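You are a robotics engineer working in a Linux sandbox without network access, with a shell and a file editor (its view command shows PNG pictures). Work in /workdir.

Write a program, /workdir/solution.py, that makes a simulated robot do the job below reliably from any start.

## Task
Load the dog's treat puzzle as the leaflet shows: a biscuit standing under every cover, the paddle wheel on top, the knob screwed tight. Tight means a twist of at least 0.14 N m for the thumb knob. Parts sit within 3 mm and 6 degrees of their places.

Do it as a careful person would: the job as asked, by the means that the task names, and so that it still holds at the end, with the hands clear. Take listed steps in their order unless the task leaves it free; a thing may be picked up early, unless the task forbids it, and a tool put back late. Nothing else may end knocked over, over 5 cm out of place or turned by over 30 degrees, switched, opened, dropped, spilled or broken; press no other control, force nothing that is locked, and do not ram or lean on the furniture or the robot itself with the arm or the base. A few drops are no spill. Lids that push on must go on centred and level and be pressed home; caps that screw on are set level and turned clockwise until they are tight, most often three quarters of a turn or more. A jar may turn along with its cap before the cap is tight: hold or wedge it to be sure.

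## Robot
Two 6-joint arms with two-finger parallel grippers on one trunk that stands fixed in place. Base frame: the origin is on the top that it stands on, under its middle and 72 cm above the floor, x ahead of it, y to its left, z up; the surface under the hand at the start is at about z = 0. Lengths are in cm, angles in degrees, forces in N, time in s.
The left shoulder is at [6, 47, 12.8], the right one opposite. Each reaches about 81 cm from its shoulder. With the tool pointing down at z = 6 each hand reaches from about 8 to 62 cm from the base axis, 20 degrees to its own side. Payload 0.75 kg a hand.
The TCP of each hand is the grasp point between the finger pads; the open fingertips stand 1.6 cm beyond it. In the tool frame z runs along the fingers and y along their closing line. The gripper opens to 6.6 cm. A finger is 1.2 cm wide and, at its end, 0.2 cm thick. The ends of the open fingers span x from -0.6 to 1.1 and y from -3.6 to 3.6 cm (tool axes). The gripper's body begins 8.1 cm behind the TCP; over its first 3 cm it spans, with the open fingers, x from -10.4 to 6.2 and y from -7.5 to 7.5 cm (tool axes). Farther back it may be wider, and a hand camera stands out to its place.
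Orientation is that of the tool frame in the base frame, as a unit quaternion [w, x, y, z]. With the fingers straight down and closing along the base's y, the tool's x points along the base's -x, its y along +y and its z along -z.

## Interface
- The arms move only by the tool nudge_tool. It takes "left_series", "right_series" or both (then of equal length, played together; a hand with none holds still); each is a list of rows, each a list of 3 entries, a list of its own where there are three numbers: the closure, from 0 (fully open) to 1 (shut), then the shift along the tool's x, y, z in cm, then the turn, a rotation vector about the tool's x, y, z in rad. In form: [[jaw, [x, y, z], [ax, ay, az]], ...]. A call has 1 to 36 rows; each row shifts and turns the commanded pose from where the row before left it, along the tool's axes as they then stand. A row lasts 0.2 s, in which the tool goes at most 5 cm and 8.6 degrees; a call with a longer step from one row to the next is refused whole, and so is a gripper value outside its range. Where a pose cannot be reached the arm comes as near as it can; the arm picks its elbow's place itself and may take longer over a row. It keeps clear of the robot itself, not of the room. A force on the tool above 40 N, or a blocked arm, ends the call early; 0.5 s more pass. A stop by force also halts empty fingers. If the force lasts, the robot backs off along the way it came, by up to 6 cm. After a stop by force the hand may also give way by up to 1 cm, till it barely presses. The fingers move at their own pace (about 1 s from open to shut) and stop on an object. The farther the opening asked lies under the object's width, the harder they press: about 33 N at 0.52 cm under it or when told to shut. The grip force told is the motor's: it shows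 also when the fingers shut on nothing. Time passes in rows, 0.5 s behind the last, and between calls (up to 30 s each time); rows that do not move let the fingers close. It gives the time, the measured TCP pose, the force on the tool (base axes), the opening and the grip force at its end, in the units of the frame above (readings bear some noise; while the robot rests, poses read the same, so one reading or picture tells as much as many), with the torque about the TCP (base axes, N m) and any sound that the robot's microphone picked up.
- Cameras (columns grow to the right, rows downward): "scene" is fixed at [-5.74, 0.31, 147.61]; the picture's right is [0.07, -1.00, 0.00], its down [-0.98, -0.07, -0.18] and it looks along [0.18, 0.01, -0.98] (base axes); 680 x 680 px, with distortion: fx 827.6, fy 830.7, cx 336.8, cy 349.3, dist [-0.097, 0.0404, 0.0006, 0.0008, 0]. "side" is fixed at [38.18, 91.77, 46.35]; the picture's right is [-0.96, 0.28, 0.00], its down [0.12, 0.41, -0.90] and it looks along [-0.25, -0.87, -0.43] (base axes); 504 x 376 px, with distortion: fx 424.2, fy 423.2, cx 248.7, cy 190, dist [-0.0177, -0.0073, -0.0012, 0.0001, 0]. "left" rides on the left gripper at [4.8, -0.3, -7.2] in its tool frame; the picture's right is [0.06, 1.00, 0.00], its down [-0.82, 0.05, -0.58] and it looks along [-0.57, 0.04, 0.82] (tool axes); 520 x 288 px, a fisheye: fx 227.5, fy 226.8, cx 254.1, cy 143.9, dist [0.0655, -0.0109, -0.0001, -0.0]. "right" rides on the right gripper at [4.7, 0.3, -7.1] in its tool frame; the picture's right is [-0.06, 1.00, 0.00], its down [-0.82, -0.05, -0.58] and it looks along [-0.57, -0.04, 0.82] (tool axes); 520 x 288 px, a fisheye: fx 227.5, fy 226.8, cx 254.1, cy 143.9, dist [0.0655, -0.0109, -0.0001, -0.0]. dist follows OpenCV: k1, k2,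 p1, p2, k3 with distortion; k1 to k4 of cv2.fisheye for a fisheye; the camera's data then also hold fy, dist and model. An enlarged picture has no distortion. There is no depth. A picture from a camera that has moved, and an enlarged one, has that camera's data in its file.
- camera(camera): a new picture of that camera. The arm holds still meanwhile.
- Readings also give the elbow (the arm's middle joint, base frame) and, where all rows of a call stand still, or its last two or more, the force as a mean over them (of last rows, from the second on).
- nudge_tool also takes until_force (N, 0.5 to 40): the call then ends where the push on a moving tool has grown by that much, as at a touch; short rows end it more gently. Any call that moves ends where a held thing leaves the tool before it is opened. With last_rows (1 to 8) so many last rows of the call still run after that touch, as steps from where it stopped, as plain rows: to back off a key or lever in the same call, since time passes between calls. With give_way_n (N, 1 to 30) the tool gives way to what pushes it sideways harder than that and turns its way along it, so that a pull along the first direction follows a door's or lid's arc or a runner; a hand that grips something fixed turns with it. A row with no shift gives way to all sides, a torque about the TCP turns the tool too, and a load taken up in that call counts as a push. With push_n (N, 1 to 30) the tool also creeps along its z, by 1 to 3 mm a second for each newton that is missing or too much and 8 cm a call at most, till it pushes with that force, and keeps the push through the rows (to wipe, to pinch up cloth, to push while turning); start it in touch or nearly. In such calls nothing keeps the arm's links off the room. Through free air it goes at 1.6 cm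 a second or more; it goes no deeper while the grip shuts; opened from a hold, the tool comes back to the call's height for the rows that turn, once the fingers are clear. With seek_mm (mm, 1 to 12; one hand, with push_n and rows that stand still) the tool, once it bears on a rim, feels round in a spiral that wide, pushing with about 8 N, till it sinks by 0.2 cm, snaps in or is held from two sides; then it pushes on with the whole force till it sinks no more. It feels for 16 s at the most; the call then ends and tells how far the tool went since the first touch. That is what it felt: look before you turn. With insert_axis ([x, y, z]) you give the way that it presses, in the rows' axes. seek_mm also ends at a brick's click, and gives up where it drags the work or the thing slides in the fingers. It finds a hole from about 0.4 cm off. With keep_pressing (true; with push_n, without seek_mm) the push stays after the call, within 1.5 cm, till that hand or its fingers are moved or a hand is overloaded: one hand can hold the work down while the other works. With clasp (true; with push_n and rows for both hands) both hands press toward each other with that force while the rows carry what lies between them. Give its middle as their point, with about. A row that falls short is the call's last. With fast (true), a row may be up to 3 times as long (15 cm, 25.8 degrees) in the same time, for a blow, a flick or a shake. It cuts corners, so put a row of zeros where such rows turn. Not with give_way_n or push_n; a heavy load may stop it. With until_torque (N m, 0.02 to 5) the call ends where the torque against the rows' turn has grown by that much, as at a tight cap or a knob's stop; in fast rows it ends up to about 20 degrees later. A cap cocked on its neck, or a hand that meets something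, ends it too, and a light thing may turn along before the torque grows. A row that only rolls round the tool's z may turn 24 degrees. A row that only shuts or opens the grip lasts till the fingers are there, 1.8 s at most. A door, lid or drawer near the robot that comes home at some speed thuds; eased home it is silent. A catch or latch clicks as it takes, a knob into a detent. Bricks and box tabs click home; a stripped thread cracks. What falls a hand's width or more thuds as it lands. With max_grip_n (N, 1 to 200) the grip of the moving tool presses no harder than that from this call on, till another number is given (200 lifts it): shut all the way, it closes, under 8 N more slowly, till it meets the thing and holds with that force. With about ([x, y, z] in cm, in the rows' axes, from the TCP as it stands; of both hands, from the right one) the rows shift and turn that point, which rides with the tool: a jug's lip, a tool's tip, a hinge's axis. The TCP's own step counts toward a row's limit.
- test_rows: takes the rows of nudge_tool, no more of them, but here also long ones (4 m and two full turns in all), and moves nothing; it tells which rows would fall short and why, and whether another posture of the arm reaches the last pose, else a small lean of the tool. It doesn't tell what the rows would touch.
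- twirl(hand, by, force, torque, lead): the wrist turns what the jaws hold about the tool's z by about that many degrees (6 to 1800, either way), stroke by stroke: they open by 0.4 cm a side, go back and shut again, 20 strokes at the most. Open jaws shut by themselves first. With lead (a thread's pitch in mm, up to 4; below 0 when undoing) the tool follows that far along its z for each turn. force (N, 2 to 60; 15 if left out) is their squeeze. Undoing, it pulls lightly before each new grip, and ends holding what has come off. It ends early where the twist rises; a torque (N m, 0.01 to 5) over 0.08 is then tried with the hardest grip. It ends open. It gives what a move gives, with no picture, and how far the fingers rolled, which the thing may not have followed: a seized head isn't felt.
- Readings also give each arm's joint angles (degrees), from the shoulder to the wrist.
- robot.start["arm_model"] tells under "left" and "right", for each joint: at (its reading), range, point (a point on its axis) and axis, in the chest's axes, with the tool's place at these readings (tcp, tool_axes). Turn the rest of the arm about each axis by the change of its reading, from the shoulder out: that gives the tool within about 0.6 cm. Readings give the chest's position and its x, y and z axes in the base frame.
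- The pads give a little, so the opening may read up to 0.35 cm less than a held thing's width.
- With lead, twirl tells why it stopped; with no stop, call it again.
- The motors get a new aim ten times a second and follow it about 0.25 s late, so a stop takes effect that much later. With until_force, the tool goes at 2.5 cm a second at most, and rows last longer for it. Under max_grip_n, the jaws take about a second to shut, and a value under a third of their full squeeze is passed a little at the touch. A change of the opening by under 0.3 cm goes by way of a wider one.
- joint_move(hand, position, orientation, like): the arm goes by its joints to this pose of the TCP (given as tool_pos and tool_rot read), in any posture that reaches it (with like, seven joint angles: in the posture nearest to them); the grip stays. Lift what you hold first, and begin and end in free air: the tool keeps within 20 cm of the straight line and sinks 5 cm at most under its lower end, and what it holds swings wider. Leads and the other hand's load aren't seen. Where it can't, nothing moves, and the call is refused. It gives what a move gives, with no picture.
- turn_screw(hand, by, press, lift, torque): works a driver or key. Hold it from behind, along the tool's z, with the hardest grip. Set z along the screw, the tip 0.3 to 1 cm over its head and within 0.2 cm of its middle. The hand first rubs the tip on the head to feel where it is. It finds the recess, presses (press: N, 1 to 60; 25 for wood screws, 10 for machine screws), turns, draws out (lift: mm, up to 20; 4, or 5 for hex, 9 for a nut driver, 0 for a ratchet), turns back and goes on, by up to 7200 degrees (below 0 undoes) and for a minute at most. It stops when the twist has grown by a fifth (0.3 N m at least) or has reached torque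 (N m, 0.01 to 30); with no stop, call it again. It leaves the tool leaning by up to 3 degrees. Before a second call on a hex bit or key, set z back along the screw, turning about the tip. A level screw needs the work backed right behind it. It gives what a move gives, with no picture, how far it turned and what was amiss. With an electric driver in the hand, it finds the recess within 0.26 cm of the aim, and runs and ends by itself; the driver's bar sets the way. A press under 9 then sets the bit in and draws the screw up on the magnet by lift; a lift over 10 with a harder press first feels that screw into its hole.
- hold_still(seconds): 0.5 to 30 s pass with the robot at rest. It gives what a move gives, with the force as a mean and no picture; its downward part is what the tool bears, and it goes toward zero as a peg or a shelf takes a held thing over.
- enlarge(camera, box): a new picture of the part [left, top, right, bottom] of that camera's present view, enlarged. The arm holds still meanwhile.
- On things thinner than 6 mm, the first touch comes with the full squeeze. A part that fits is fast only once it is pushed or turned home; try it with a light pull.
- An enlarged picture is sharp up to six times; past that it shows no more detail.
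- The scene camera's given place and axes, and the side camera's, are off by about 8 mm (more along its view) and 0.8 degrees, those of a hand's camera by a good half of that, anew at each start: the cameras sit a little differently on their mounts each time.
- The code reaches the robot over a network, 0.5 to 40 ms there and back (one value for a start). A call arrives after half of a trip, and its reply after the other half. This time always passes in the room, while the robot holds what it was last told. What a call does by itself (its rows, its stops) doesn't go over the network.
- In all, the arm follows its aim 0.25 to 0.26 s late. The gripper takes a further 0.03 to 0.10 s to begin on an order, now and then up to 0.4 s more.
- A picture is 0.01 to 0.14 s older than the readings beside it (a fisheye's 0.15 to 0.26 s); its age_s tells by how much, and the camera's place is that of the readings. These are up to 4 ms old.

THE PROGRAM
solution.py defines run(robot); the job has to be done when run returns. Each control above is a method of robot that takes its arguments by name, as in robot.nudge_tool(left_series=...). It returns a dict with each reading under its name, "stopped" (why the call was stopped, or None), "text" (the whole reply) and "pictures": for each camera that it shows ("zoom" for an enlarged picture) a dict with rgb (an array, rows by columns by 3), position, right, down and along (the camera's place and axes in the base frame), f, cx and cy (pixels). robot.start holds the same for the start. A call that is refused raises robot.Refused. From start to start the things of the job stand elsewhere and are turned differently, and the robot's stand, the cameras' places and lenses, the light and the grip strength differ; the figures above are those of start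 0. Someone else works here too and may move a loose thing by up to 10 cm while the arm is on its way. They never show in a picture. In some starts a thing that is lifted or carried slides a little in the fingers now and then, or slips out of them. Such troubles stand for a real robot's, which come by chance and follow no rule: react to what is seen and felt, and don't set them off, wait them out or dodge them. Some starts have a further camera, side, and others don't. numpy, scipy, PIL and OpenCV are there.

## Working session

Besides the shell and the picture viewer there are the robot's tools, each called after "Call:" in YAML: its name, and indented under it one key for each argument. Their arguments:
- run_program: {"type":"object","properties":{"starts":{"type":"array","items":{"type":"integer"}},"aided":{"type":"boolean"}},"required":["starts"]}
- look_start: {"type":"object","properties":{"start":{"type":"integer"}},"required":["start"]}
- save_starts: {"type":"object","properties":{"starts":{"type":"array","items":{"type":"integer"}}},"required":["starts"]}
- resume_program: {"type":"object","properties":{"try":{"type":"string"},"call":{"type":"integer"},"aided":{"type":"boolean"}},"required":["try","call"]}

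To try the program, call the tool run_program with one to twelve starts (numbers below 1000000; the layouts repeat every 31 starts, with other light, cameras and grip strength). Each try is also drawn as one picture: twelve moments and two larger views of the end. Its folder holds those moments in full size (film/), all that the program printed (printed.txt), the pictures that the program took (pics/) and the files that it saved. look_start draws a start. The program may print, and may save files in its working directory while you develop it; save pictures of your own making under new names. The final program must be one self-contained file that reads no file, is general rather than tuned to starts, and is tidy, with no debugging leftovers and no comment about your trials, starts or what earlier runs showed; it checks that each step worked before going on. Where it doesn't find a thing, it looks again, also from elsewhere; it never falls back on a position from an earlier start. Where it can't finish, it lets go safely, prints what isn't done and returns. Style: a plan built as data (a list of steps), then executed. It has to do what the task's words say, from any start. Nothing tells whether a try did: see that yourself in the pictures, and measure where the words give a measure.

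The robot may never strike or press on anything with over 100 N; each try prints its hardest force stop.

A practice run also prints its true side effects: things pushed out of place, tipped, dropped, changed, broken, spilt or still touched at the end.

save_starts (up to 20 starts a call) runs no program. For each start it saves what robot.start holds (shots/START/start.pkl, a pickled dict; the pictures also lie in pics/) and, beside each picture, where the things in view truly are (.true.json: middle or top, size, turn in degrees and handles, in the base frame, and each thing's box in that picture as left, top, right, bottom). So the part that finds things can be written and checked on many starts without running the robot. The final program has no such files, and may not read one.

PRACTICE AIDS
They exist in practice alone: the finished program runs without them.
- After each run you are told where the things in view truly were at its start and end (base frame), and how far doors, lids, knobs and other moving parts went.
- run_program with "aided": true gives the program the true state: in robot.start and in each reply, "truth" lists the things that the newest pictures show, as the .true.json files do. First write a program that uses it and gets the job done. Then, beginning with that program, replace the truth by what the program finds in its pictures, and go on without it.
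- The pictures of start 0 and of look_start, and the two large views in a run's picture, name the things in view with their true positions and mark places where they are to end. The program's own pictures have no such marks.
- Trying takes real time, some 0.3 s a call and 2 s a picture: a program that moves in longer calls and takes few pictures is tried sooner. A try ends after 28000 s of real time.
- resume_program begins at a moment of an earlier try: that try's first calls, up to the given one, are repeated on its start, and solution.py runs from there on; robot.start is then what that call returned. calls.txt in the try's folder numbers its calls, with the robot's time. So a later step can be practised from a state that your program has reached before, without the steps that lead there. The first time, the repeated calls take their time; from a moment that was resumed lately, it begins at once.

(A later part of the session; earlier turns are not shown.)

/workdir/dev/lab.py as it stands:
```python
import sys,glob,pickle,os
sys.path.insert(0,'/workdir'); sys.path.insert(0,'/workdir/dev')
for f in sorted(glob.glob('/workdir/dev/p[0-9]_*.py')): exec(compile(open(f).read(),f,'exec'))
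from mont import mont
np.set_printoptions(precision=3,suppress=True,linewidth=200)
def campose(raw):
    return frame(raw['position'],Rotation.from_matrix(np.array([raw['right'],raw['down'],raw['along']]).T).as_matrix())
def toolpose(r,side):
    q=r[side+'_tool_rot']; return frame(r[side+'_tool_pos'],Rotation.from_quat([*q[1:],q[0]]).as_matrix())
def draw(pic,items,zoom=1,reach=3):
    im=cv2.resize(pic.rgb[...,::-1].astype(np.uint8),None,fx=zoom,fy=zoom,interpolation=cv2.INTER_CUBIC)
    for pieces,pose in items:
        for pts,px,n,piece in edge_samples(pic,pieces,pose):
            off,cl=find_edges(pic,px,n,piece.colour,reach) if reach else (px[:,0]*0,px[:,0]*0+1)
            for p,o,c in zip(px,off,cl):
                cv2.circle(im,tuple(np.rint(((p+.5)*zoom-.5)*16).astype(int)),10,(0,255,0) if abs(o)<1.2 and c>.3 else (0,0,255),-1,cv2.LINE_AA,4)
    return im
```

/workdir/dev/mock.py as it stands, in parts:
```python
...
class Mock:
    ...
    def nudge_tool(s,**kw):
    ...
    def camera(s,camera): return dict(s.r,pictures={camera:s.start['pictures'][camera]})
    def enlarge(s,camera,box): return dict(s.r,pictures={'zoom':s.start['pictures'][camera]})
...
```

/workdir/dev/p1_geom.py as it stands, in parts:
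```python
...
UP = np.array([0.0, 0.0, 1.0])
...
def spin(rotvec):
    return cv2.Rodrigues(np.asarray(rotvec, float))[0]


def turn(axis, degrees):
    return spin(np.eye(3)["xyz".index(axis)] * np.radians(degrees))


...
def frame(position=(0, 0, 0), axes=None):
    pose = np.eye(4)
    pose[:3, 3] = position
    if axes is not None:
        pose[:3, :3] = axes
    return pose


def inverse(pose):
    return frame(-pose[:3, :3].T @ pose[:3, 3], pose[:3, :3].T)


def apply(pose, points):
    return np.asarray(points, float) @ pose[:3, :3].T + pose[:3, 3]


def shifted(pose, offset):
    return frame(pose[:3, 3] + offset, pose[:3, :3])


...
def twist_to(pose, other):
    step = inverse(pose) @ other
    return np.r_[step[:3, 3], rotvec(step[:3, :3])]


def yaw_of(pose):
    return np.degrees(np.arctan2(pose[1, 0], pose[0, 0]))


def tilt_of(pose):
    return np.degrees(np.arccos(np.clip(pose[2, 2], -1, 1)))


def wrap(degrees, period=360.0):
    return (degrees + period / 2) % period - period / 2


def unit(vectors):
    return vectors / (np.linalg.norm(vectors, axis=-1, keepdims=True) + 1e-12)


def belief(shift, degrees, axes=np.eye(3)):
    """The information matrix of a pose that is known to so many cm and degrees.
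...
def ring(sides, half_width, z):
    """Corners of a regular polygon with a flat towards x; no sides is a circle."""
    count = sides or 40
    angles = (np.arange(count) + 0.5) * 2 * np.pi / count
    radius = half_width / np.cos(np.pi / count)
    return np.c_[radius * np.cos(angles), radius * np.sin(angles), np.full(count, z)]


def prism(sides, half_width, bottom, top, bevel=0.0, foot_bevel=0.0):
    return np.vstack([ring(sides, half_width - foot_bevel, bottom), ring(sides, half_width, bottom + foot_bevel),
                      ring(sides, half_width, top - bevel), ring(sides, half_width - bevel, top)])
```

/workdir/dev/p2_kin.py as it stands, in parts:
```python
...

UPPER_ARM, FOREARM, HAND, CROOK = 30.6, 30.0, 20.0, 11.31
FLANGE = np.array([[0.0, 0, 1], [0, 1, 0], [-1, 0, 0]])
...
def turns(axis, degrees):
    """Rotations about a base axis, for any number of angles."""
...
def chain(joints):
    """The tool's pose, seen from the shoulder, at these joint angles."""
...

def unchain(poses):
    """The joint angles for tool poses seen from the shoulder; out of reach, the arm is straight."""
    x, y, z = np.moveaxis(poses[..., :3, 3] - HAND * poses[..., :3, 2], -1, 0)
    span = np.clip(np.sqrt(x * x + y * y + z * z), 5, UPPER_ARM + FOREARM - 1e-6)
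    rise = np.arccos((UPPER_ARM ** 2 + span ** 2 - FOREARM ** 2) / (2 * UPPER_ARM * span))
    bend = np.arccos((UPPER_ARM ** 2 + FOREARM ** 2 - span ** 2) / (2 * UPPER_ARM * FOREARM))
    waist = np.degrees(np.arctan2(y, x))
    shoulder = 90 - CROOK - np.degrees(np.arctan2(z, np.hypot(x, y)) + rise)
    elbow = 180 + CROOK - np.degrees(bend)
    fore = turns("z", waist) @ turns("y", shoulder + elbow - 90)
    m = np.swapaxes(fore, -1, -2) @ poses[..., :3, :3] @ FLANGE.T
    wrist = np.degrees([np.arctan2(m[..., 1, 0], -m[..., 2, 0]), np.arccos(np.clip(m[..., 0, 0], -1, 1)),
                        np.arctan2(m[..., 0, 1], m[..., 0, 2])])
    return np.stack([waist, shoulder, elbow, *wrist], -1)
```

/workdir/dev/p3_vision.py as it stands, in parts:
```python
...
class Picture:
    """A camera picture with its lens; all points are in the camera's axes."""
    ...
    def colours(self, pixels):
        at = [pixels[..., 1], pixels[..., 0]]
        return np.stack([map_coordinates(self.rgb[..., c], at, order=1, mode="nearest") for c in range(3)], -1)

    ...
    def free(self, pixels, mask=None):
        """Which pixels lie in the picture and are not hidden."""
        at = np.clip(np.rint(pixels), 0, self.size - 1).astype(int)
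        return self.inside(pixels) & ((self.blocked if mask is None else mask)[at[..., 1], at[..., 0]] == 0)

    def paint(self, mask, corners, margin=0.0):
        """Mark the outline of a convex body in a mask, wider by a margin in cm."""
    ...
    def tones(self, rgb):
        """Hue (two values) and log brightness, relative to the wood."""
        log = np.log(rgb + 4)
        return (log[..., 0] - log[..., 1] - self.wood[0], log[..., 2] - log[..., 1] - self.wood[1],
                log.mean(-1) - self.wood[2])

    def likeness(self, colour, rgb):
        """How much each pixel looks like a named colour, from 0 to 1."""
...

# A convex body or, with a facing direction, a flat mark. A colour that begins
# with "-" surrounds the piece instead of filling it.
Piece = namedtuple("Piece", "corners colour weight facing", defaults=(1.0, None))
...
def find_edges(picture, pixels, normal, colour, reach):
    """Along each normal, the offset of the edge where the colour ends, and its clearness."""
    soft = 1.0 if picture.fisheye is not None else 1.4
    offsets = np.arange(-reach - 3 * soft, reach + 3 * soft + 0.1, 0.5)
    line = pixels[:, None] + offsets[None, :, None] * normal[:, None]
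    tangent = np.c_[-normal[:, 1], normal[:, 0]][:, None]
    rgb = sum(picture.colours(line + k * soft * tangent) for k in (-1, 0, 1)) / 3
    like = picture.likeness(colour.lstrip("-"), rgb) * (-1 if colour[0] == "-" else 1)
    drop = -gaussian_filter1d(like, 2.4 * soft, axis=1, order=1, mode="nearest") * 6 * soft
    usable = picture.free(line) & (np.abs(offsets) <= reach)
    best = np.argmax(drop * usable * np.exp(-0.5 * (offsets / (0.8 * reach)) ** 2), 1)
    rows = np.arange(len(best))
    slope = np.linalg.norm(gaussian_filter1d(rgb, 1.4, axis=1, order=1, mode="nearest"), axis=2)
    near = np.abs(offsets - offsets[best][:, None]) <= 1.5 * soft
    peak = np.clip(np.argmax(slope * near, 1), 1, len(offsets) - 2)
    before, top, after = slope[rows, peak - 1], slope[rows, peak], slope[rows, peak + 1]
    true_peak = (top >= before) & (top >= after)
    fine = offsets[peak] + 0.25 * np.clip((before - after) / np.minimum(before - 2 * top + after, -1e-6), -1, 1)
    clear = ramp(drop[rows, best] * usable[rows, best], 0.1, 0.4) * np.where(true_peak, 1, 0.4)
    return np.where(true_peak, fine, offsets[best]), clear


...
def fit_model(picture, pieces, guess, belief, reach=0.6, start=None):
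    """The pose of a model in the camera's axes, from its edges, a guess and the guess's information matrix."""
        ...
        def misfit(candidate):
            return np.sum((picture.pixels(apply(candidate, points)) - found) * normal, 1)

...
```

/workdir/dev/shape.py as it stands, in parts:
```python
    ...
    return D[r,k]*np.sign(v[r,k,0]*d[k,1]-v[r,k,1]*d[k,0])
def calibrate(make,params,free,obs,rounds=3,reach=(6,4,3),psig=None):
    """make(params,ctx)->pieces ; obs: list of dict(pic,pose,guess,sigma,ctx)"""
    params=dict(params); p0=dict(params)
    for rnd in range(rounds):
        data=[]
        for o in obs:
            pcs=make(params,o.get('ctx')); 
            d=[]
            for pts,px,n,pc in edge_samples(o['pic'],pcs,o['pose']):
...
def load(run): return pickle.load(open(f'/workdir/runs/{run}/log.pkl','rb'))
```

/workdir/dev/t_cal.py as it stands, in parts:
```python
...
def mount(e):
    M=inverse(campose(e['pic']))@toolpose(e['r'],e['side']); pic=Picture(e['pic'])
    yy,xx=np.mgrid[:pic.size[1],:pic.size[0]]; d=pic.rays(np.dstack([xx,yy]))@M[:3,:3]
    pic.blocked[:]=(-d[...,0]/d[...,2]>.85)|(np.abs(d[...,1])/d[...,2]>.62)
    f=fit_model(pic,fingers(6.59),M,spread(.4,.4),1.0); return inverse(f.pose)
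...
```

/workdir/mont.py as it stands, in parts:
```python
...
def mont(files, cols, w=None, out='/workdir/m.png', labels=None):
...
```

View /workdir/m.png

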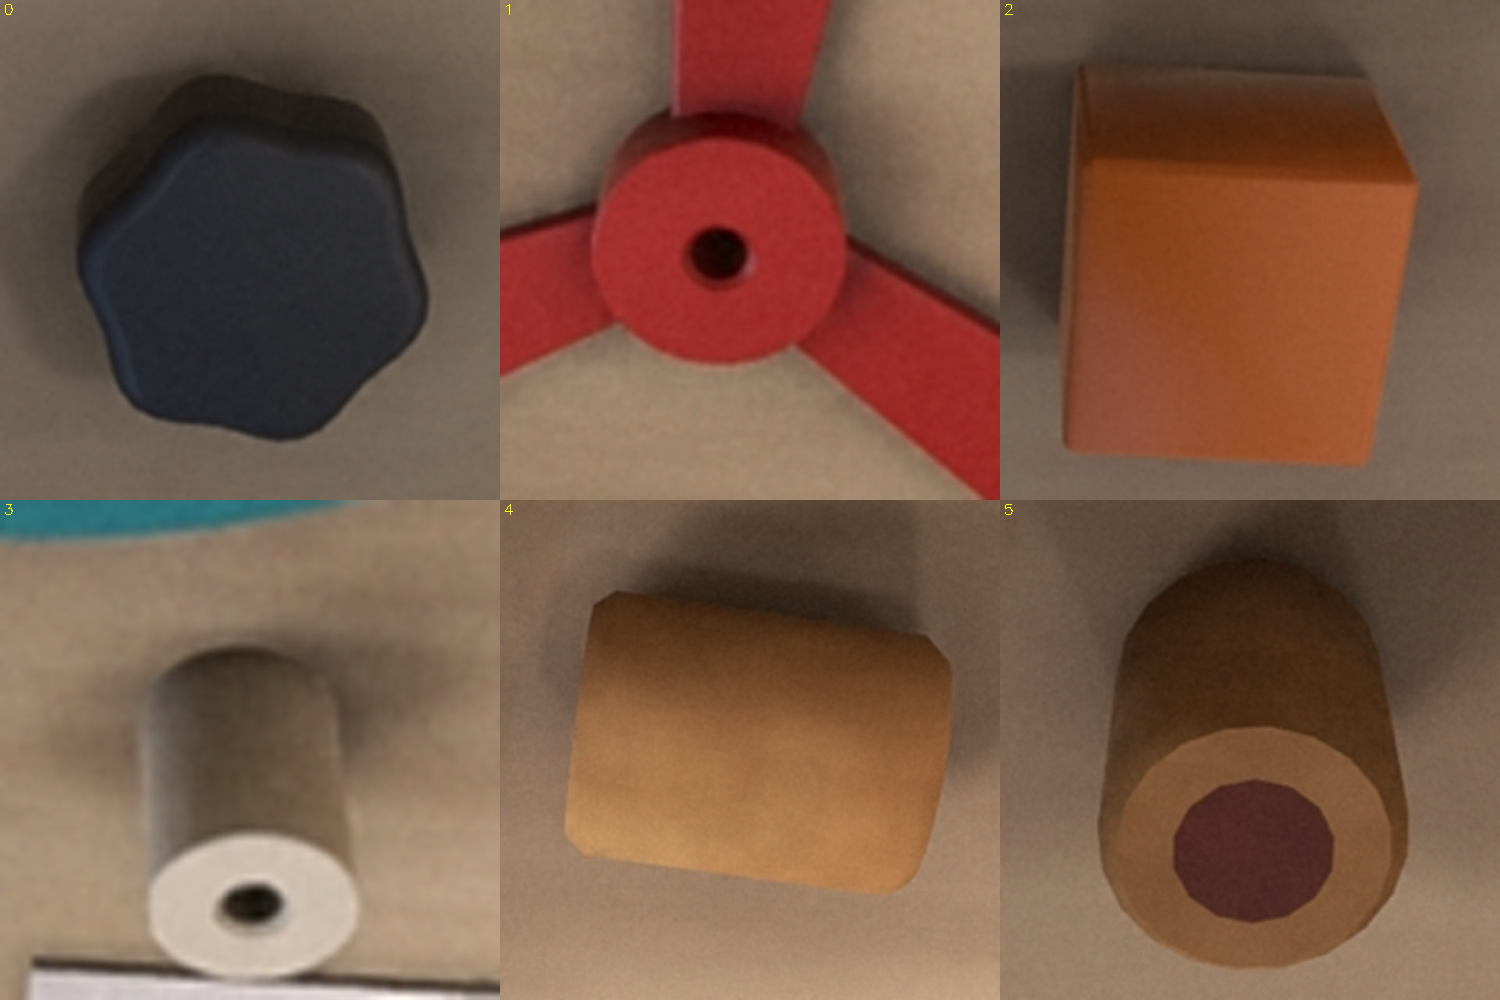

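```bash
cd /workdir; cat > dev/p4_parts.py <<'E'

# ---------------------------------------------------------------- the puzzle's parts

# Every part has its origin in the middle of its foot and its axis along z; lengths are in cm.
DECK, SPIGOT_TOP, POST_TOP = 1.8, 2.935, 8.4
BOARD_RADIUS, WELL_CIRCLE = 12.435, 8.4
WELL_SIDES = (0, 4, 6, 0, 4, 6)
WELLS = [turn("z", 60 * k) @ [WELL_CIRCLE, 0, 0] for k in range(6)]
BOARD = [Piece(prism(0, BOARD_RADIUS, 0, DECK, 0.3), "teal"), Piece(prism(0, 0.405, 7.35, POST_TOP, 0.11, drop=0.3), "steel")]
for well, sides in zip(WELLS, WELL_SIDES):
    BOARD += [Piece(prism(sides, 1.6, DECK, SPIGOT_TOP, 0.07) + well, "cream"),
              Piece(ring(0, 1.127, SPIGOT_TOP) + well, "dark", facing=UP)]

# radius and height bound the body; width lies between the fingers, which pinch it so high
# above its foot; after a turn by period it looks the same (0: after any turn).
Kind = namedtuple("Kind", "name colour pieces radius height width pinch period")


def cover(name, colour, sides, radius):
    return Kind(name, colour, [Piece(prism(sides, 2.0, 0, 3.5, 0.1), colour)], radius, 3.5, 4.0, 1.85, sides and 360 // sides)


def lobed(bottom, top, bevel):
    return np.vstack([prism(12, 0.6, bottom, top, bevel) + turn("z", 60 * k) @ [1.25, 0, 0] for k in range(6)])


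def blade(degrees):
    flat = np.vstack([ring(16, 1.25, 0) + [8.25, 0, 0], [[1.5, 0.7, 0], [1.5, -0.7, 0]]])
    return np.vstack([flat, flat + 0.4 * UP]) @ turn("z", degrees).T


BISCUIT = Kind("biscuit", "tan", [Piece(prism(0, 0.94, 0, 2.6, 0.15, 0.15), "tan"), Piece(ring(0, 0.5, 2.6), "core", facing=UP)],
               0.95, 2.6, 1.9, 1.75, 0)
COVERS = {0: cover("round cover", "blue", 0, 2.0), 4: cover("square cover", "orange", 4, 2.8),
          6: cover("hexagonal cover", "yellow", 6, 2.3)}
HUB = Kind("spinner hub", "ivory", [Piece(prism(0, 1.5, 0, 3.9), "any", 0.5), Piece(ring(0, 1.5, 3.9), "-dark", facing=UP),
                                    Piece(ring(0, 0.45, 3.9), "dark", 0.5, UP)], 1.5, 3.9, 3.0, 2.2, 0)
WHEEL = Kind("paddle wheel", "red", [Piece(prism(0, 1.7, 0, 1.6), "red"), Piece(ring(0, 0.43, 1.6), "dark", facing=UP)]
             + [Piece(blade(degrees), "red") for degrees in (0, 120, 240)], 1.7, 1.6, 3.4, 1.15, 120)
KNOB = Kind("thumb knob", "black", [Piece(lobed(0, 1.9, 0.15), "black")], 1.85, 1.9, 3.7, 0.9, 60)
KIT = [BISCUIT] * 6 + list(COVERS.values()) * 2 + [HUB, WHEEL, KNOB]

FINGER_TIP = [(x, y, 1.41) for x in (-0.08, 0.896) for y in (-0.07, 0.083)]
FINGER_END = FINGER_TIP + [(x, y, -2.0) for x in (-1.173, 1.55) for y in (0.195, 1.647)]
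FINGER = FINGER_TIP + [(x, y, -3.6) for x in (-1.7, 1.86) for y in (0.3, 2.4)]
FINGER_ROOT = [(x, y, z) for x in (-2.0, 2.1) for y in (0.3, 3.6) for z in (-3.7, -6.9)]


def both_fingers(corners, gap):
    """A finger's corners on either side, in the tool's axes."""
    return [(np.array(corners) + [0, gap / 2, 0]) * [1, side, 1] for side in (1, -1)]
E
python3 - <<'E'
s=open('/workdir/dev/p1_geom.py').read()
old=s[s.index('def prism'):]
new='''def prism(sides, half_width, bottom, top, bevel=0.0, foot_bevel=0.0, drop=None):
    """Corners of an upright prism; the bevel at its top reaches down by drop."""
    return np.vstack([ring(sides, half_width - foot_bevel, bottom), ring(sides, half_width, bottom + foot_bevel),
                      ring(sides, half_width, top - (drop or bevel)), ring(sides, half_width - bevel, top)])
'''
open('/workdir/dev/p1_geom.py','w').write(s.replace(old,new))
s=open('/workdir/dev/p3_vision.py').read()
old=s[s.index('    like = picture.likeness(colour.lstrip'):s.index('    usable = picture.free(line)')]
new='''    if colour == "any":
        drop = np.linalg.norm(gaussian_filter1d(np.log(rgb + 8), 2 * soft, axis=1, order=1, mode="nearest"), axis=2) * 10 * soft
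    else:
        like = picture.likeness(colour.lstrip("-"), rgb) * (-1 if colour[0] == "-" else 1)
        drop = -gaussian_filter1d(like, 2.4 * soft, axis=1, order=1, mode="nearest") * 6 * soft
'''
s=s.replace(old,new)
s=s.replace('''# A convex body or, with a facing direction, a flat mark. A colour that begins
# with "-" surrounds the piece instead of filling it.''','''# A convex body or, with a facing direction, a flat mark. A colour that begins
# with "-" surrounds the piece instead of filling it; "any" takes every edge.''')
open('/workdir/dev/p3_vision.py','w').write(s)
s=open('/workdir/dev/p2_kin.py').read()
s=s.replace('''def unchain(poses):
    """The joint angles for tool poses seen from the shoulder; out of reach, the arm is straight."""''','''def unchain(poses, reach=UPPER_ARM + FOREARM - 1e-6):
    """The joint angles for tool poses seen from the shoulder, with the wrist drawn in to reach."""''').replace("5, UPPER_ARM + FOREARM - 1e-6)\n    rise","5, reach)\n    rise")
open('/workdir/dev/p2_kin.py','w').write(s)
E
python3 - <<'E'
import sys; sys.path.insert(0,'/workdir/dev')
from shape import *
# exact link geometry from readings
E=[]
for n in (0,3,4):
  for e in load(f'007_start{n}'):
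    if 'r' in e:
        s=e['side']; r=e['r']; j=np.array(r[s+'_joint angles'])[[0,1,3,4,5,6]]; T=toolpose(r,s); W=T[:3,3]-20*T[:3,2]-[6,47 if s=='left' else -47,12.8]
        el=np.array(r[s+'_elbow'])-[6,47 if s=='left' else -47,12.8]
        E.append((j[1],j[2],np.hypot(*W[:2]),W[2],np.hypot(*el[:2]),el[2]))
E=np.array(E)
def f(x):
    a=np.radians(90-E[:,0]-x[2]); b=np.radians(90-E[:,0]-E[:,1]); return np.r_[x[0]*np.cos(a)+x[1]*np.cos(b)-E[:,2],x[0]*np.sin(a)+x[1]*np.sin(b)+x[3]-E[:,3]]
s=least_squares(f,[30.6,30,11.3,0]); print(s.x,np.std(s.fun))
E
grep -h -i "short\|refus\|commanded" runs/00*/printed.txt | sort | uniq -c | sort -rn | head -8 | cut -c1-400
```

```text
[30.587 29.991 11.232  0.028] 0.025859552215836235
      1 {'stopped': None, 'text': "left hand would fall short: row 3, 4 (row 3: the arm would meet the robot's body; short by 4.9 cm and 0.0 degrees; no clear posture reaches the last pose from here)", 'left hand would fall short': "row 3, 4 (row 3: the arm would meet the robot's body; short by 4.9 cm and 0.0 degrees; no clear posture reaches the last pose from here)", 'pictures': {}}
      1  right t 49.4 rt 1.1 cmd [ 12.1 -22.1  14. ] err [ 10.94 -15.16   9.14] [ 0.57  0.23 -1.6 ] F [1.0, 0.5, -2.2] gap 6.59 stopped in row 4 (right hand): the arm was blocked (upper arm on something outside); the commanded pose is now the measured one []
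```

```bash
cd /workdir; sed -i 's/= 30.6, 30.0, 20.0, 11.31/= 30.594, 30.0, 20.0, 11.31/' dev/p2_kin.py
cat > dev/p5_arm.py <<'E'

# ---------------------------------------------------------------- one arm with its gripper and camera

FULL_GAP = 6.6
# Joint offsets (degrees), shift of the base (cm), shift (cm) and lean (degrees) of the tool.
ERROR_MEAN = np.array([0, 0, 0, 0, 0, 0, 0, 0, -0.4, 0, 0, 0, 0, 0])
ERROR_SPREAD = np.array([2, 2, 2, 2, 2, 2, 0.6, 0.4, 0.4, 0.12, 0.12, 0.12, 0.4, 0.4])
# A retreat by so many degrees takes each joint through the play that its friction leaves.
RUN_UP = np.array([1.1, 2.5, 2.4, 1.3, 1.3, 1.3])


class Trouble(Exception):
    """A step did not go as planned."""


def camera_pose(raw):
    axes = np.array([raw["right"], raw["down"], raw["along"]], float).T
    return frame(raw["position"], Rotation.from_matrix(axes).as_matrix())


class Arm:
    """Poses are true ones; joint angles are those that the motors read."""

    def __init__(self, robot, side):
        start = robot.start
        self.robot, self.side = robot, side
        self.sign = 1 if side == "left" else -1
        self.shoulder = frame(np.add(start["chest position"], start["arm_model"][side]["point"][1]))
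        self.adjust(ERROR_MEAN)
        self.read(start)
        self.aim = self.joints
        self.lead = np.zeros((2, 6))
        self.jaw = 0.0
        self.wood = WOOD
        self.given_mount = self.mount = inverse(self.shoulder @ chain(self.joints)) @ camera_pose(start["pictures"][side])
        self.lens = Picture(start["pictures"][side])

    def adjust(self, errors):
        self.errors = errors
        self.base = shifted(self.shoulder, errors[6:9])
        self.flange = frame(errors[9:12], spin(np.radians([errors[12], errors[13], 0])))

    def tool(self, joints=None):
        return self.base @ chain((self.joints if joints is None else joints) + self.errors[:6]) @ self.flange

    def joints_for(self, poses, **options):
        return unchain(inverse(self.base) @ poses @ inverse(self.flange), **options) - self.errors[:6]

    def read(self, reply):
        w, x, y, z = reply[self.side + "_tool_rot"]
        pose = frame(reply[self.side + "_tool_pos"], Rotation.from_quat([x, y, z, w]).as_matrix())
        self.joints = unchain(inverse(self.shoulder) @ pose)
        self.gap = reply[self.side + "_finger_gap"]
        self.reply = reply

    def rows(self, path):
        poses = chain(np.vstack([self.aim, path]))
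        steps = [twist_to(here, there) for here, there in zip(poses, poses[1:])]
        return [[self.jaw, step[:3].tolist(), step[3:].tolist()] for step in steps]

    def paced(self, waypoints, pace):
        """Joint angles along the waypoints, one for each row, with about pace cm between them."""
        corners = np.vstack([self.aim, waypoints])
        fine = np.vstack([np.linspace(a, b, 12, endpoint=False) for a, b in zip(corners, corners[1:])] + [corners[-1]])
        poses = chain(fine)
        shift = np.linalg.norm(np.diff(poses[:, :3, 3], axis=0), axis=1)
        swing = np.linalg.norm(np.diff(poses[:, :3, :3], axis=0), axis=(1, 2)) / np.sqrt(2)
        way = np.r_[0, np.cumsum(np.maximum(shift / pace, swing / 0.135) + 1e-9)]
        marks = np.linspace(0, way[-1], int(way[-1]) + 2)[1:]
        return np.array([np.interp(marks, way, column) for column in fine.T]).T

    def play(self, path, **options):
        """Follow joint angles row by row; tells why the motion was cut short, if it was."""
        path = np.asarray(path)
        for first in range(0, len(path), 36):
            part = path[first:first + 36]
            self.read(self.robot.nudge_tool(**{self.side + "_series": self.rows(part)}, **options))
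            LOG(self, "play", aim=part[-1], options=options)  #DEV
            if self.reply["stopped"]:
                self.aim = self.joints
                return self.reply["stopped"]
            self.aim = part[-1]
        return None

    def move(self, waypoints, pace=4.0, rest=0):
        """A move through free air."""
        path = self.paced(waypoints, pace)
        stopped = self.play(np.vstack([path] + [path[-1]] * rest))
        if stopped:
            raise Trouble(f"the {self.side} arm was {stopped}")
        self.aim = np.clip(self.aim, self.joints - RUN_UP, self.joints + RUN_UP)

    def set_gap(self, gap, **options):
        self.jaw = float(np.clip(1 - gap / FULL_GAP, 0, 1))
        self.play([self.aim], **options)

    def settle(self, pose, point, tolerance, tries=8):
        """Bring a point of the tool over its place, with each joint moving as it will in a descent.

        Friction then holds the same lag on the way down. Tells the remaining sideways error."""
        goal = self.joints_for(pose)
        sense = np.where(self.joints_for(shifted(pose, -UP)) - goal < -0.03, -1, 1)
        which = (sense > 0).astype(int), np.arange(6)
        for attempt in range(tries):
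            end = goal + self.lead[which]
            back = end - sense * RUN_UP
            stopped = self.play(np.vstack([self.paced([back], 3.0), np.linspace(back, end, 4)]))
            if stopped:
                raise Trouble(f"the {self.side} arm was {stopped}")
            self.lead[which] = np.clip(self.lead[which] + (goal - self.joints) * (0.5 if attempt else 0.9), -3, 3)
            miss = apply(self.tool(), point) - apply(pose, point)
            LOG(self, "settle", miss=miss)  #DEV
            if np.hypot(*miss[:2]) < tolerance * (1 + 0.12 * attempt) and abs(miss[2]) < 0.3:
                break
        return np.hypot(*miss[:2])

    def lower(self, depth, pace=0.4, **options):
        """Go straight down from where the tool is, or up by a depth below zero; tells how far it got."""
        start, lead = self.tool(), self.aim - self.joints
        depths = np.linspace(0, depth, int(abs(depth) / pace) + 2)[1:]
        self.play(self.joints_for(np.array([shifted(start, -d * UP) for d in depths])) + lead, **options)
        return start[2, 3] - self.tool()[2, 3]

    def look(self, target=None, size=None):
        """A picture from the hand; with a target and its size in cm, an enlarged one."""
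        if target is None:
            reply = self.robot.camera(camera=self.side)
        else:
            point = apply(inverse(self.tool() @ self.mount), target)
            half = int(np.clip(0.5 * size * self.lens.focal[0] / np.linalg.norm(point), 50, self.lens.size[1] // 2))
            middle = np.clip(self.lens.pixels(point), half, self.lens.size - half).astype(int)
            reply = self.robot.enlarge(camera=self.side, box=np.r_[middle - half, middle + half].tolist())
        raw = next(iter(reply["pictures"].values()))
        picture = Picture(raw, self.wood)
        picture.joints = unchain(inverse(self.shoulder) @ camera_pose(raw) @ inverse(self.given_mount))
        picture.camera = self.tool(picture.joints) @ self.mount
        for corners in both_fingers(FINGER, self.gap) + both_fingers(FINGER_ROOT, self.gap):
            picture.paint(picture.blocked, apply(inverse(self.mount), corners), 0.08)
        LOG(self, "look", raw=raw, picture=picture, truth=reply.get("truth"))  #DEV
        return picture

    def find_mount(self):
        """Where the camera truly sits, from where it sees the open fingers; tells whether they were seen."""
        picture = self.look(apply(self.tool(), [0.4, 0, 0.3]), 8.2)
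        tool = inverse(self.given_mount)
        rays = picture.rays(np.dstack(np.meshgrid(*map(np.arange, picture.size)))) @ tool[:3, :3]
        picture.blocked[:] = (-rays[..., 0] > 0.85 * rays[..., 2]) | (np.abs(rays[..., 1]) > 0.62 * rays[..., 2])
        pieces = [Piece(corners, "dark") for corners in both_fingers(FINGER_END, self.gap)]
        fit = fit_model(picture, pieces, tool, belief(0.4, 0.4), 1.0)
        LOG(self, "mount", fit=fit)  #DEV
        if fit.share > 0.6:
            self.mount = inverse(fit.pose)
        return fit.share > 0.6
E
cat > dev/p6_find.py <<'E'

# ---------------------------------------------------------------- finding things

CELL = 0.4
TABLE = np.dstack(np.meshgrid(np.arange(-4, 56, CELL), np.arange(-56, 56, CELL), [0.0], indexing="ij"))
LYING = turn("y", 90)


class Thing:
    """A part of the puzzle, where it was last seen, and the place on the board that it fills."""

    def __init__(self, kind, pose):
        self.kind, self.pose, self.place = kind, pose, None

    def middle(self):
        return apply(self.pose, UP * self.kind.height / 2)


def seen_at(picture, points):
    """The colours at points of the room, and which of them are in view."""
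    local = apply(inverse(picture.camera), points)
    pixels = picture.pixels(local)
    return picture.colours(pixels), picture.free(pixels) & (local[..., 2] > 1)


def disc(inner, outer):
    """A filter for the mean over a ring of table cells."""
    count = int(outer / CELL) + 1
    radius = np.hypot(*np.mgrid[-count:count + 1, -count:count + 1]) * CELL
    inside = (radius >= inner) & (radius <= outer)
    return inside / inside.sum()


def mean_over(cells, inner, outer):
    return cv2.filter2D(cells.astype(float), -1, disc(inner, outer), borderType=cv2.BORDER_CONSTANT)


def fit_in_room(picture, pieces, guess, information, reach, start=None):
    to_camera = inverse(picture.camera)
    fit = fit_model(picture, pieces, to_camera @ guess, information, reach, None if start is None else to_camera @ start)
    LOG(None, "fit", picture=picture, pieces=pieces, guess=guess, fit=fit)  #DEV
    return fit._replace(pose=picture.camera @ fit.pose)


def wood_of(pictures):
    """The table's colour as a camera shows it."""
    samples = []
    for picture in pictures:
        rgb, shown = seen_at(picture, TABLE[20:120:3, 20:-20:3])
        a, b, light = picture.tones(rgb)
        samples.append(np.stack([a, b, light], -1)[shown & (np.abs(a) < 0.3) & (np.abs(b) < 0.3)] + picture.wood)
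    return np.median(np.vstack(samples), axis=0)


def bare_table(pictures):
    """Which table cells have been seen to be plain wood."""
    votes = np.zeros(TABLE.shape[:2])
    for picture in pictures:
        rgb, shown = seen_at(picture, TABLE)
        a, b, _ = picture.tones(rgb)
        steep = unit(picture.camera[:3, 3] - TABLE)[..., 2] > 0.55
        votes += shown * steep * np.where((np.abs(a + b) < 0.15) & (a - b > -0.15) & (a - b < 0.3), 1, -0.7)
    return votes > 0


def find_board(picture, pieces=BOARD):
    """The board's pose in a picture that shows a good part of it, with nothing known beforehand."""
    rgb, shown = seen_at(picture, TABLE + DECK * UP)
    teal = (2 * picture.likeness("teal", rgb) - 1) * shown
    score = mean_over(teal, 0, BOARD_RADIUS - 0.4) - 0.4 * mean_over(teal, BOARD_RADIUS + 0.6, BOARD_RADIUS + 3.5)
    middle = TABLE[np.unravel_index(np.argmax(score * (TABLE[..., 0] < 48)), score.shape)]
    rims = np.vstack([ring(8, 1.3, SPIGOT_TOP) + well for well in WELLS])
    guesses = [frame(middle + [x, y, 0], turn("z", yaw)) for yaw in range(0, 60, 3) for x in (-1, 0, 1) for y in (-1, 0, 1)]
    rgb, shown = seen_at(picture, np.array([apply(guess, rims) for guess in guesses]))
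    guess = guesses[np.argmax(np.sum(picture.likeness("cream", rgb) * shown, 1))]
    fits = [fit_in_room(picture, pieces, guess @ frame(axes=turn("z", yaw)), belief(2, 4), 1.2) for yaw in (0, 60, 120)]
    return max(fits, key=lambda fit: fit.share)


def calibrate(arms, views):
    """Fit the arms' errors to views (arm, picture, fit) of the board; gives its pose and each view's misfit."""
    clearest = max((fit for _, _, fit in views), key=lambda fit: fit.seen * fit.share ** 4).pose
    sights = []
    for arm, picture, fit in views:
        flip = frame(axes=turn("z", 180 * round(wrap(yaw_of(fit.pose) - yaw_of(clearest)) / 180)))
        covariance = 2 * np.linalg.inv(fit.information) + np.linalg.inv(belief(0.04, 0.1))
        sights.append((arm, picture.joints, inverse(picture.camera) @ fit.pose, flip, np.linalg.cholesky(np.linalg.inv(covariance)).T))

    def misfits(values):
        for arm, errors in zip(arms, values[3:].reshape(2, -1)):
            arm.adjust(ERROR_MEAN + ERROR_SPREAD * errors)
        board = frame([values[0], values[1], 0], turn("z", values[2]))
        return board, np.array([weight @ twist_to(seen, inverse(arm.tool(joints) @ arm.mount) @ board @ flip)
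                                for arm, joints, seen, flip, weight in sights])

    values = np.r_[clearest[:2, 3], yaw_of(clearest), np.zeros(2 * len(ERROR_MEAN))]
    for scale in (30, 3):
        values = least_squares(lambda v: np.r_[misfits(v)[1].ravel(), v[3:]], values, loss="cauchy", f_scale=scale, max_nfev=15).x
    board, errors = misfits(values)
    return board, np.sqrt(np.mean(errors ** 2, 1))


def postures(kind, middle):
    """The ways in which a part may rest with its middle over a point: lists of poses at all turns."""
    yaws = np.arange(0, kind.period or 1, 5)
    ways = [[frame([middle[0], middle[1], 0], turn("z", yaw)) for yaw in yaws]]
    if kind in (BISCUIT, HUB):
        lying = frame([-kind.height / 2, 0, kind.width / 2], LYING)
        ways.append([frame([middle[0], middle[1], 0], turn("z", yaw)) @ lying for yaw in range(0, 180, 10)])
    return ways


def fit_resting(picture, kind, guess, reach):
    """A part's pose on the table or on something low."""
    slack = 0.5 if kind is BISCUIT else 0.25
    turning = 15 if kind.period or tilt_of(guess) > 45 else 0.1
    return fit_in_room(picture, kind.pieces, guess, belief([1, 1, slack], [0.3, 0.3, turning], guess[:3, :3]), reach)


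def sightings(picture, kind, near=None, within=None):
    """Fits of a kind of part wherever a picture shows a patch of its colour, the best first."""
    level = {HUB.name: HUB.height, WHEEL.name: 0.6}.get(kind.name, kind.height / 2)
    rgb, shown = seen_at(picture, TABLE + level * UP)
    like = picture.likeness(kind.colour, rgb) * shown
    radius = kind.width / 2 + (kind is WHEEL)
    score = mean_over(like, 0, radius) - mean_over(like, radius + 1, radius + 2)
    score *= (mean_over(shown, 0, radius + 0.4) > 0.9) & (unit(picture.camera[:3, 3] - TABLE)[..., 2] > 0.45)
    if near is not None:
        score *= np.linalg.norm(TABLE[..., :2] - near[:2], axis=-1) < within
    inner = np.vstack([0.9 * piece.corners[::3] + 0.1 * piece.corners.mean(0) for piece in kind.pieces])
    fits = []
    for _ in range(2 * sum(other is kind for other in KIT) + 2):
        middle = TABLE[np.unravel_index(np.argmax(score), score.shape)]
        if score.max() < 0.22:
            break
        score *= np.linalg.norm(TABLE - middle, axis=-1) > 1.8 * radius
        tries = []
        for poses in postures(kind, middle):
            rgb, shown = seen_at(picture, np.array([apply(pose, inner) for pose in poses]))
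            tries.append(fit_resting(picture, kind, poses[np.argmax(np.sum(picture.likeness(kind.colour, rgb) * shown, 1))], 0.6))
        fits.append(max(tries, key=lambda fit: fit.share))
    return sorted((fit for fit in fits if fit.share > 0.45 and fit.seen > 10), key=lambda fit: -fit.share)
E
cat > dev/p0_dev.py <<'E'
import pickle, signal, time  #DEV
RECORD = []  #DEV
def LOG(arm, tag, **data):  #DEV
    pass  #DEV
E
cat > dev/t_cal2.py <<'E'
from shape import *
import time
class R: pass
def setup(n,run=None):
    L=load(f'006_start{n}'); r=R(); r.start=pickle.load(open(f'/workdir/shots/{n}/start.pkl','rb')); arms={s:Arm(r,s) for s in('left','right')}; pics=[]
    for e in L:
        if e['kind']!='pic': continue
        a=arms[e['side']]; a.read(e['r']); r.camera=r.enlarge=lambda **k:dict(pictures={'p':e['pic']})
        if e['tag']=='fing': print(a.find_mount(),a.mount[:3,3])
        else: pics.append((a,a.look()))
    return list(arms.values()),pics,L[0]['r']['truth']
if __name__=='__main__':
  for n in (0,3,4,6):
    arms,pics,truth=setup(n); t=time.time()
    views=[(a,p,find_board(p)) for a,p in pics[::2]]; print('t',time.time()-t); t=time.time()
    B,e=calibrate(arms,views); print('t',time.time()-t,B[:3,3],yaw_of(B),truth[0]['centre'],truth[0]['yaw'],e.round(1))
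    for a in arms: print(a.errors.round(2))
    for a,p in pics: p.camera=a.tool(p.joints)@a.mount
    for a in arms:
        w=wood_of([p for b,p in pics if b is a]); print(w)
        for b,p in pics:
            if b is a: p.wood=w
    pickle.dump(([p for a,p in pics],truth,B),open(f'/tmp/pics{n}.pkl','wb'))
E
cd dev; export OMP_NUM_THREADS=1 OPENBLAS_NUM_THREADS=1; timeout 500 python3 t_cal2.py
```

```text
True [ 4.847 -0.189 -6.909]
True [ 4.8    0.772 -7.347]
t 24.962005138397217Traceback (most recent call last):
  File "/workdir/dev/t_cal2.py", line 16, in <module>
    B,e=calibrate(arms,views); print('t',time.time()-t,B[:3,3],yaw_of(B),truth[0]['centre'],truth[0]['yaw'],e.round(1))
        ~~~~~~~~~^^^^^^^^^^^^
TypeError: calibrate() missing 2 required positional arguments: 'free' and 'obs'
```

```bash
cd /workdir/dev; sed -i 's/^def calibrate(make/def shape_fit(make/' shape.py; export OMP_NUM_THREADS=1 OPENBLAS_NUM_THREADS=1; timeout 550 python3 t_cal2.py
```

```text
True [ 4.847 -0.189 -6.909]
True [ 4.8    0.772 -7.347]
t 19.009883642196655
t 4.887675523757935 [29.899  2.297  0.   ] 3.2015106461299285 [29.5, 2.4, 4.2] -176.0 [0.3 1.2 0.3 0.5 0.3 0.3 0.4 0.3 0.6 0.9 0.6 0.4 0.3 0.3 0.2 0.5 0.6 0.2 0.3 0.5 0.5 0.4 0.2 0.4 0.7 0.3 0.5 1.  0.4 0.5]
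[ 0.   -0.06 -0.01 -0.84 -1.75  0.73 -0.04  0.08 -0.32  0.03  0.07 -0.01 -0.38  0.1 ]
[-0.83  0.02 -0.74  1.46  0.9  -2.16  0.04 -0.08 -0.38  0.08  0.12 -0.01 -0.13 -0.55]
[ 0.193 -0.192  4.768]
[ 0.131 -0.173  4.895]
True [ 4.789 -0.335 -7.788]
True [ 5.305  0.333 -7.052]
t 21.207948207855225
t 3.340772867202759 [33.568 -4.271  0.   ] 87.63912306974356 [33.2, -4.3, 4.2] 88.0 [0.7 0.4 0.4 0.3 0.4 0.3 0.7 0.4 0.2 0.6 0.3 0.5 0.3 0.8 0.4 0.2 0.3 0.3 0.4 0.4 0.4 0.4 0.3 0.4 0.4 0.4 0.4 0.2 0.4 0.3]
[ 1.14 -0.21  0.23 -2.91 -0.48 -1.5   0.08  0.14 -0.35  0.01  0.03 -0.01 -0.13 -0.19]
[ 0.35  0.07 -0.07 -0.65 -1.2   1.04 -0.08 -0.14 -0.17  0.06  0.16  0.   -0.01 -0.42]
[ 0.093 -0.143  4.721]
[ 0.106 -0.148  4.881]
True [ 4.318 -0.278 -6.104]
True [ 4.792  0.12  -6.793]
t 20.30767822265625
t 4.33488392829895 [34.972 -5.175  0.   ] 1.3006067030865975 [35.4, -5.2, 4.2] 1.0 [0.4 0.4 0.2 0.2 0.7 0.6 0.4 0.2 0.3 0.4 0.3 0.4 0.3 0.5 0.5 0.3 0.6 0.6 0.7 3.2 0.5 0.4 0.3 0.4 0.4 0.4 0.8 0.5 0.5 0.8]
[-0.71 -0.17  0.39  2.45  1.03 -1.    0.   -0.15 -0.29  0.02  0.03  0.01 -0.03 -0.19]
[ 0.74  0.08 -0.17 -2.    1.21 -0.46 -0.    0.15 -0.51  0.11  0.12 -0.04  0.04 -0.38]
[ 0.226 -0.218  4.728]
[ 0.184 -0.204  4.744]
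True [ 4.586 -0.203 -6.653]
True [ 4.765  0.025 -7.796]
t 16.444819450378418
t 5.226747989654541 [32.095 -2.354  0.   ] 90.9215953545523 [32.0, -2.7, 4.2] -90.0 [0.6 0.5 0.3 0.5 0.4 1.1 1.5 0.1 0.5 0.7 0.7 0.9 0.4 0.9 0.3 0.9 0.7 1.1 0.8 0.9 0.7 0.6 0.5 1.1 0.8 0.4 0.8 0.7 0.4 0.4]
[ 1.59 -0.59  0.23 -2.16  2.43 -0.03  0.17  0.12 -0.46  0.02  0.12 -0.07  0.09  0.02]
[ 1.74  0.33 -0.3  -2.33 -2.47 -1.76 -0.17 -0.12 -0.34  0.12  0.12  0.04 -0.02 -0.36]
[ 0.203 -0.199  4.775]
[ 0.157 -0.173  5.057]
```

```bash
cd /workdir/dev; cat > t_det.py <<'E'
from shape import *
import time,collections
NAME={'dog biscuit':'biscuit'}
KINDS={k.name:k for k in KIT}
def evaluate(pics,truth,S,bad,tag):
    for i,p in enumerate(pics):
        for k in KINDS.values():
            for f in sightings(p,k):
                m=apply(f.pose,UP*k.height/2)
                T=[t for t in truth if NAME.get(t['name'],t['name'])==k.name]
                d=[np.hypot(*(m-t['centre'])[:2]) for t in T]; t=T[int(np.argmin(d))]
                ok=min(d)<1.5 and abs(tilt_of(f.pose)-t['tilt'])<30
                S[k.name,ok].append((f.share,f.seen,min(d),m[2]-t['centre'][2],wrap(yaw_of(f.pose)-t['yaw'],k.period or 360)))
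                if not ok or f.share<.6: bad.append((f'{tag}.{i} {k.name[:5]} {ok*1} {f.share:.2f} {m[0]:.0f},{m[1]:.0f}',p,k,f))
def crop(p,k,f,w=30):
    c=inverse(p.camera)@f.pose; u=p.pixels(apply(c,UP*k.height/2)); z=int(np.ceil(100/w)); im=draw(p,[(k.pieces,c)],z,2)
    return cv2.resize(cv2.getRectSubPix(im,(2*w*z,2*w*z),tuple(map(float,(u+.5)*z))),(200,200))
if __name__=='__main__':
    S=collections.defaultdict(list); bad=[]; t=time.time()
    for n in (0,3,4,6):
        pics,truth,B=pickle.load(open(f'/tmp/pics{n}.pkl','rb')); evaluate(pics[::4],truth,S,bad,n)
    print(time.time()-t)
    for k in sorted(S):
        v=np.array(S[k]); print(k,len(v),'share',np.percentile(v[:,0],[0,10,50,90,100]),'seen',np.percentile(v[:,1],[0,50]),'d',np.percentile(v[:,2],[50,90]),'dz',np.median(v[:,3]).round(2),'yaw',np.percentile(v[:,4],[10,50,90]))
    bad=bad[::max(1,len(bad)//48+1)]
    mont([crop(p,k,f) for l,p,k,f in bad],8,None,'/workdir/m.png',[b[0] for b in bad])
E
export OMP_NUM_THREADS=1 OPENBLAS_NUM_THREADS=1; timeout 550 python3 t_det.py
```

```text
95.459787607193
('biscuit', np.False_) 107 share [0.457 0.5   0.909 1.    1.   ] seen [11. 18.] d [ 0.608 15.968] dz -0.33 yaw [-138.077  -18.393  128.233]
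('biscuit', np.True_) 78 share [0.452 0.6   0.909 1.    1.   ] seen [12. 38.] d [0.479 0.825] dz -0.01 yaw [-133.  -44.  140.]
('hexagonal cover', np.False_) 4 share [0.462 0.473 0.5   0.537 0.553] seen [15. 19.] d [2.447 2.513] dz -0.06 yaw [-25.094 -18.281   4.682]
('hexagonal cover', np.True_) 27 share [0.451 0.684 0.896 0.986 1.   ] seen [14. 41.] d [0.363 0.897] dz -0.14 yaw [-6.432  1.024 14.388]
('paddle wheel', np.False_) 16 share [0.461 0.486 0.526 0.606 0.682] seen [56. 75.] d [2.356 2.883] dz 0.06 yaw [-32.238 -30.058 -27.55 ]
('round cover', np.False_) 6 share [0.462 0.468 0.564 0.661 0.667] seen [13. 18.] d [1.587 1.697] dz -0.03 yaw [-105.  -34.   77.]
('round cover', np.True_) 68 share [0.459 0.531 0.777 1.    1.   ] seen [14. 29.] d [0.56  1.368] dz -0.14 yaw [-105.  -10.  132.]
('spinner hub', np.False_) 26 share [0.452 0.46  0.487 0.609 0.658] seen [14. 19.] d [27.764 48.939] dz -0.48 yaw [-151.613  -48.572   83.482]
('spinner hub', np.True_) 4 share [0.556 0.573 0.613 0.686 0.717] seen [27. 53.] d [0.343 0.564] dz -0.08 yaw [-93.7 -44.  -44. ]
('square cover', np.False_) 9 share [0.467 0.467 0.485 0.512 0.562] seen [14. 18.] d [2.17  3.127] dz -0.06 yaw [-4.245 -0.612  3.594]
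('square cover', np.True_) 18 share [0.51  0.566 0.745 0.9   1.   ] seen [20.  35.5] d [0.475 1.169] dz -0.14 yaw [-12.899  -0.433   6.221]
('thumb knob', np.False_) 10 share [0.462 0.466 0.572 0.646 0.923] seen [11.  13.5] d [26.953 76.648] dz -0.01 yaw [-27.538  -3.208  16.788]
('thumb knob', np.True_) 10 share [0.452 0.467 0.565 0.688 0.71 ] seen [13. 16.] d [0.292 0.668] dz -0.12 yaw [-29.837 -12.185  29.224]
```

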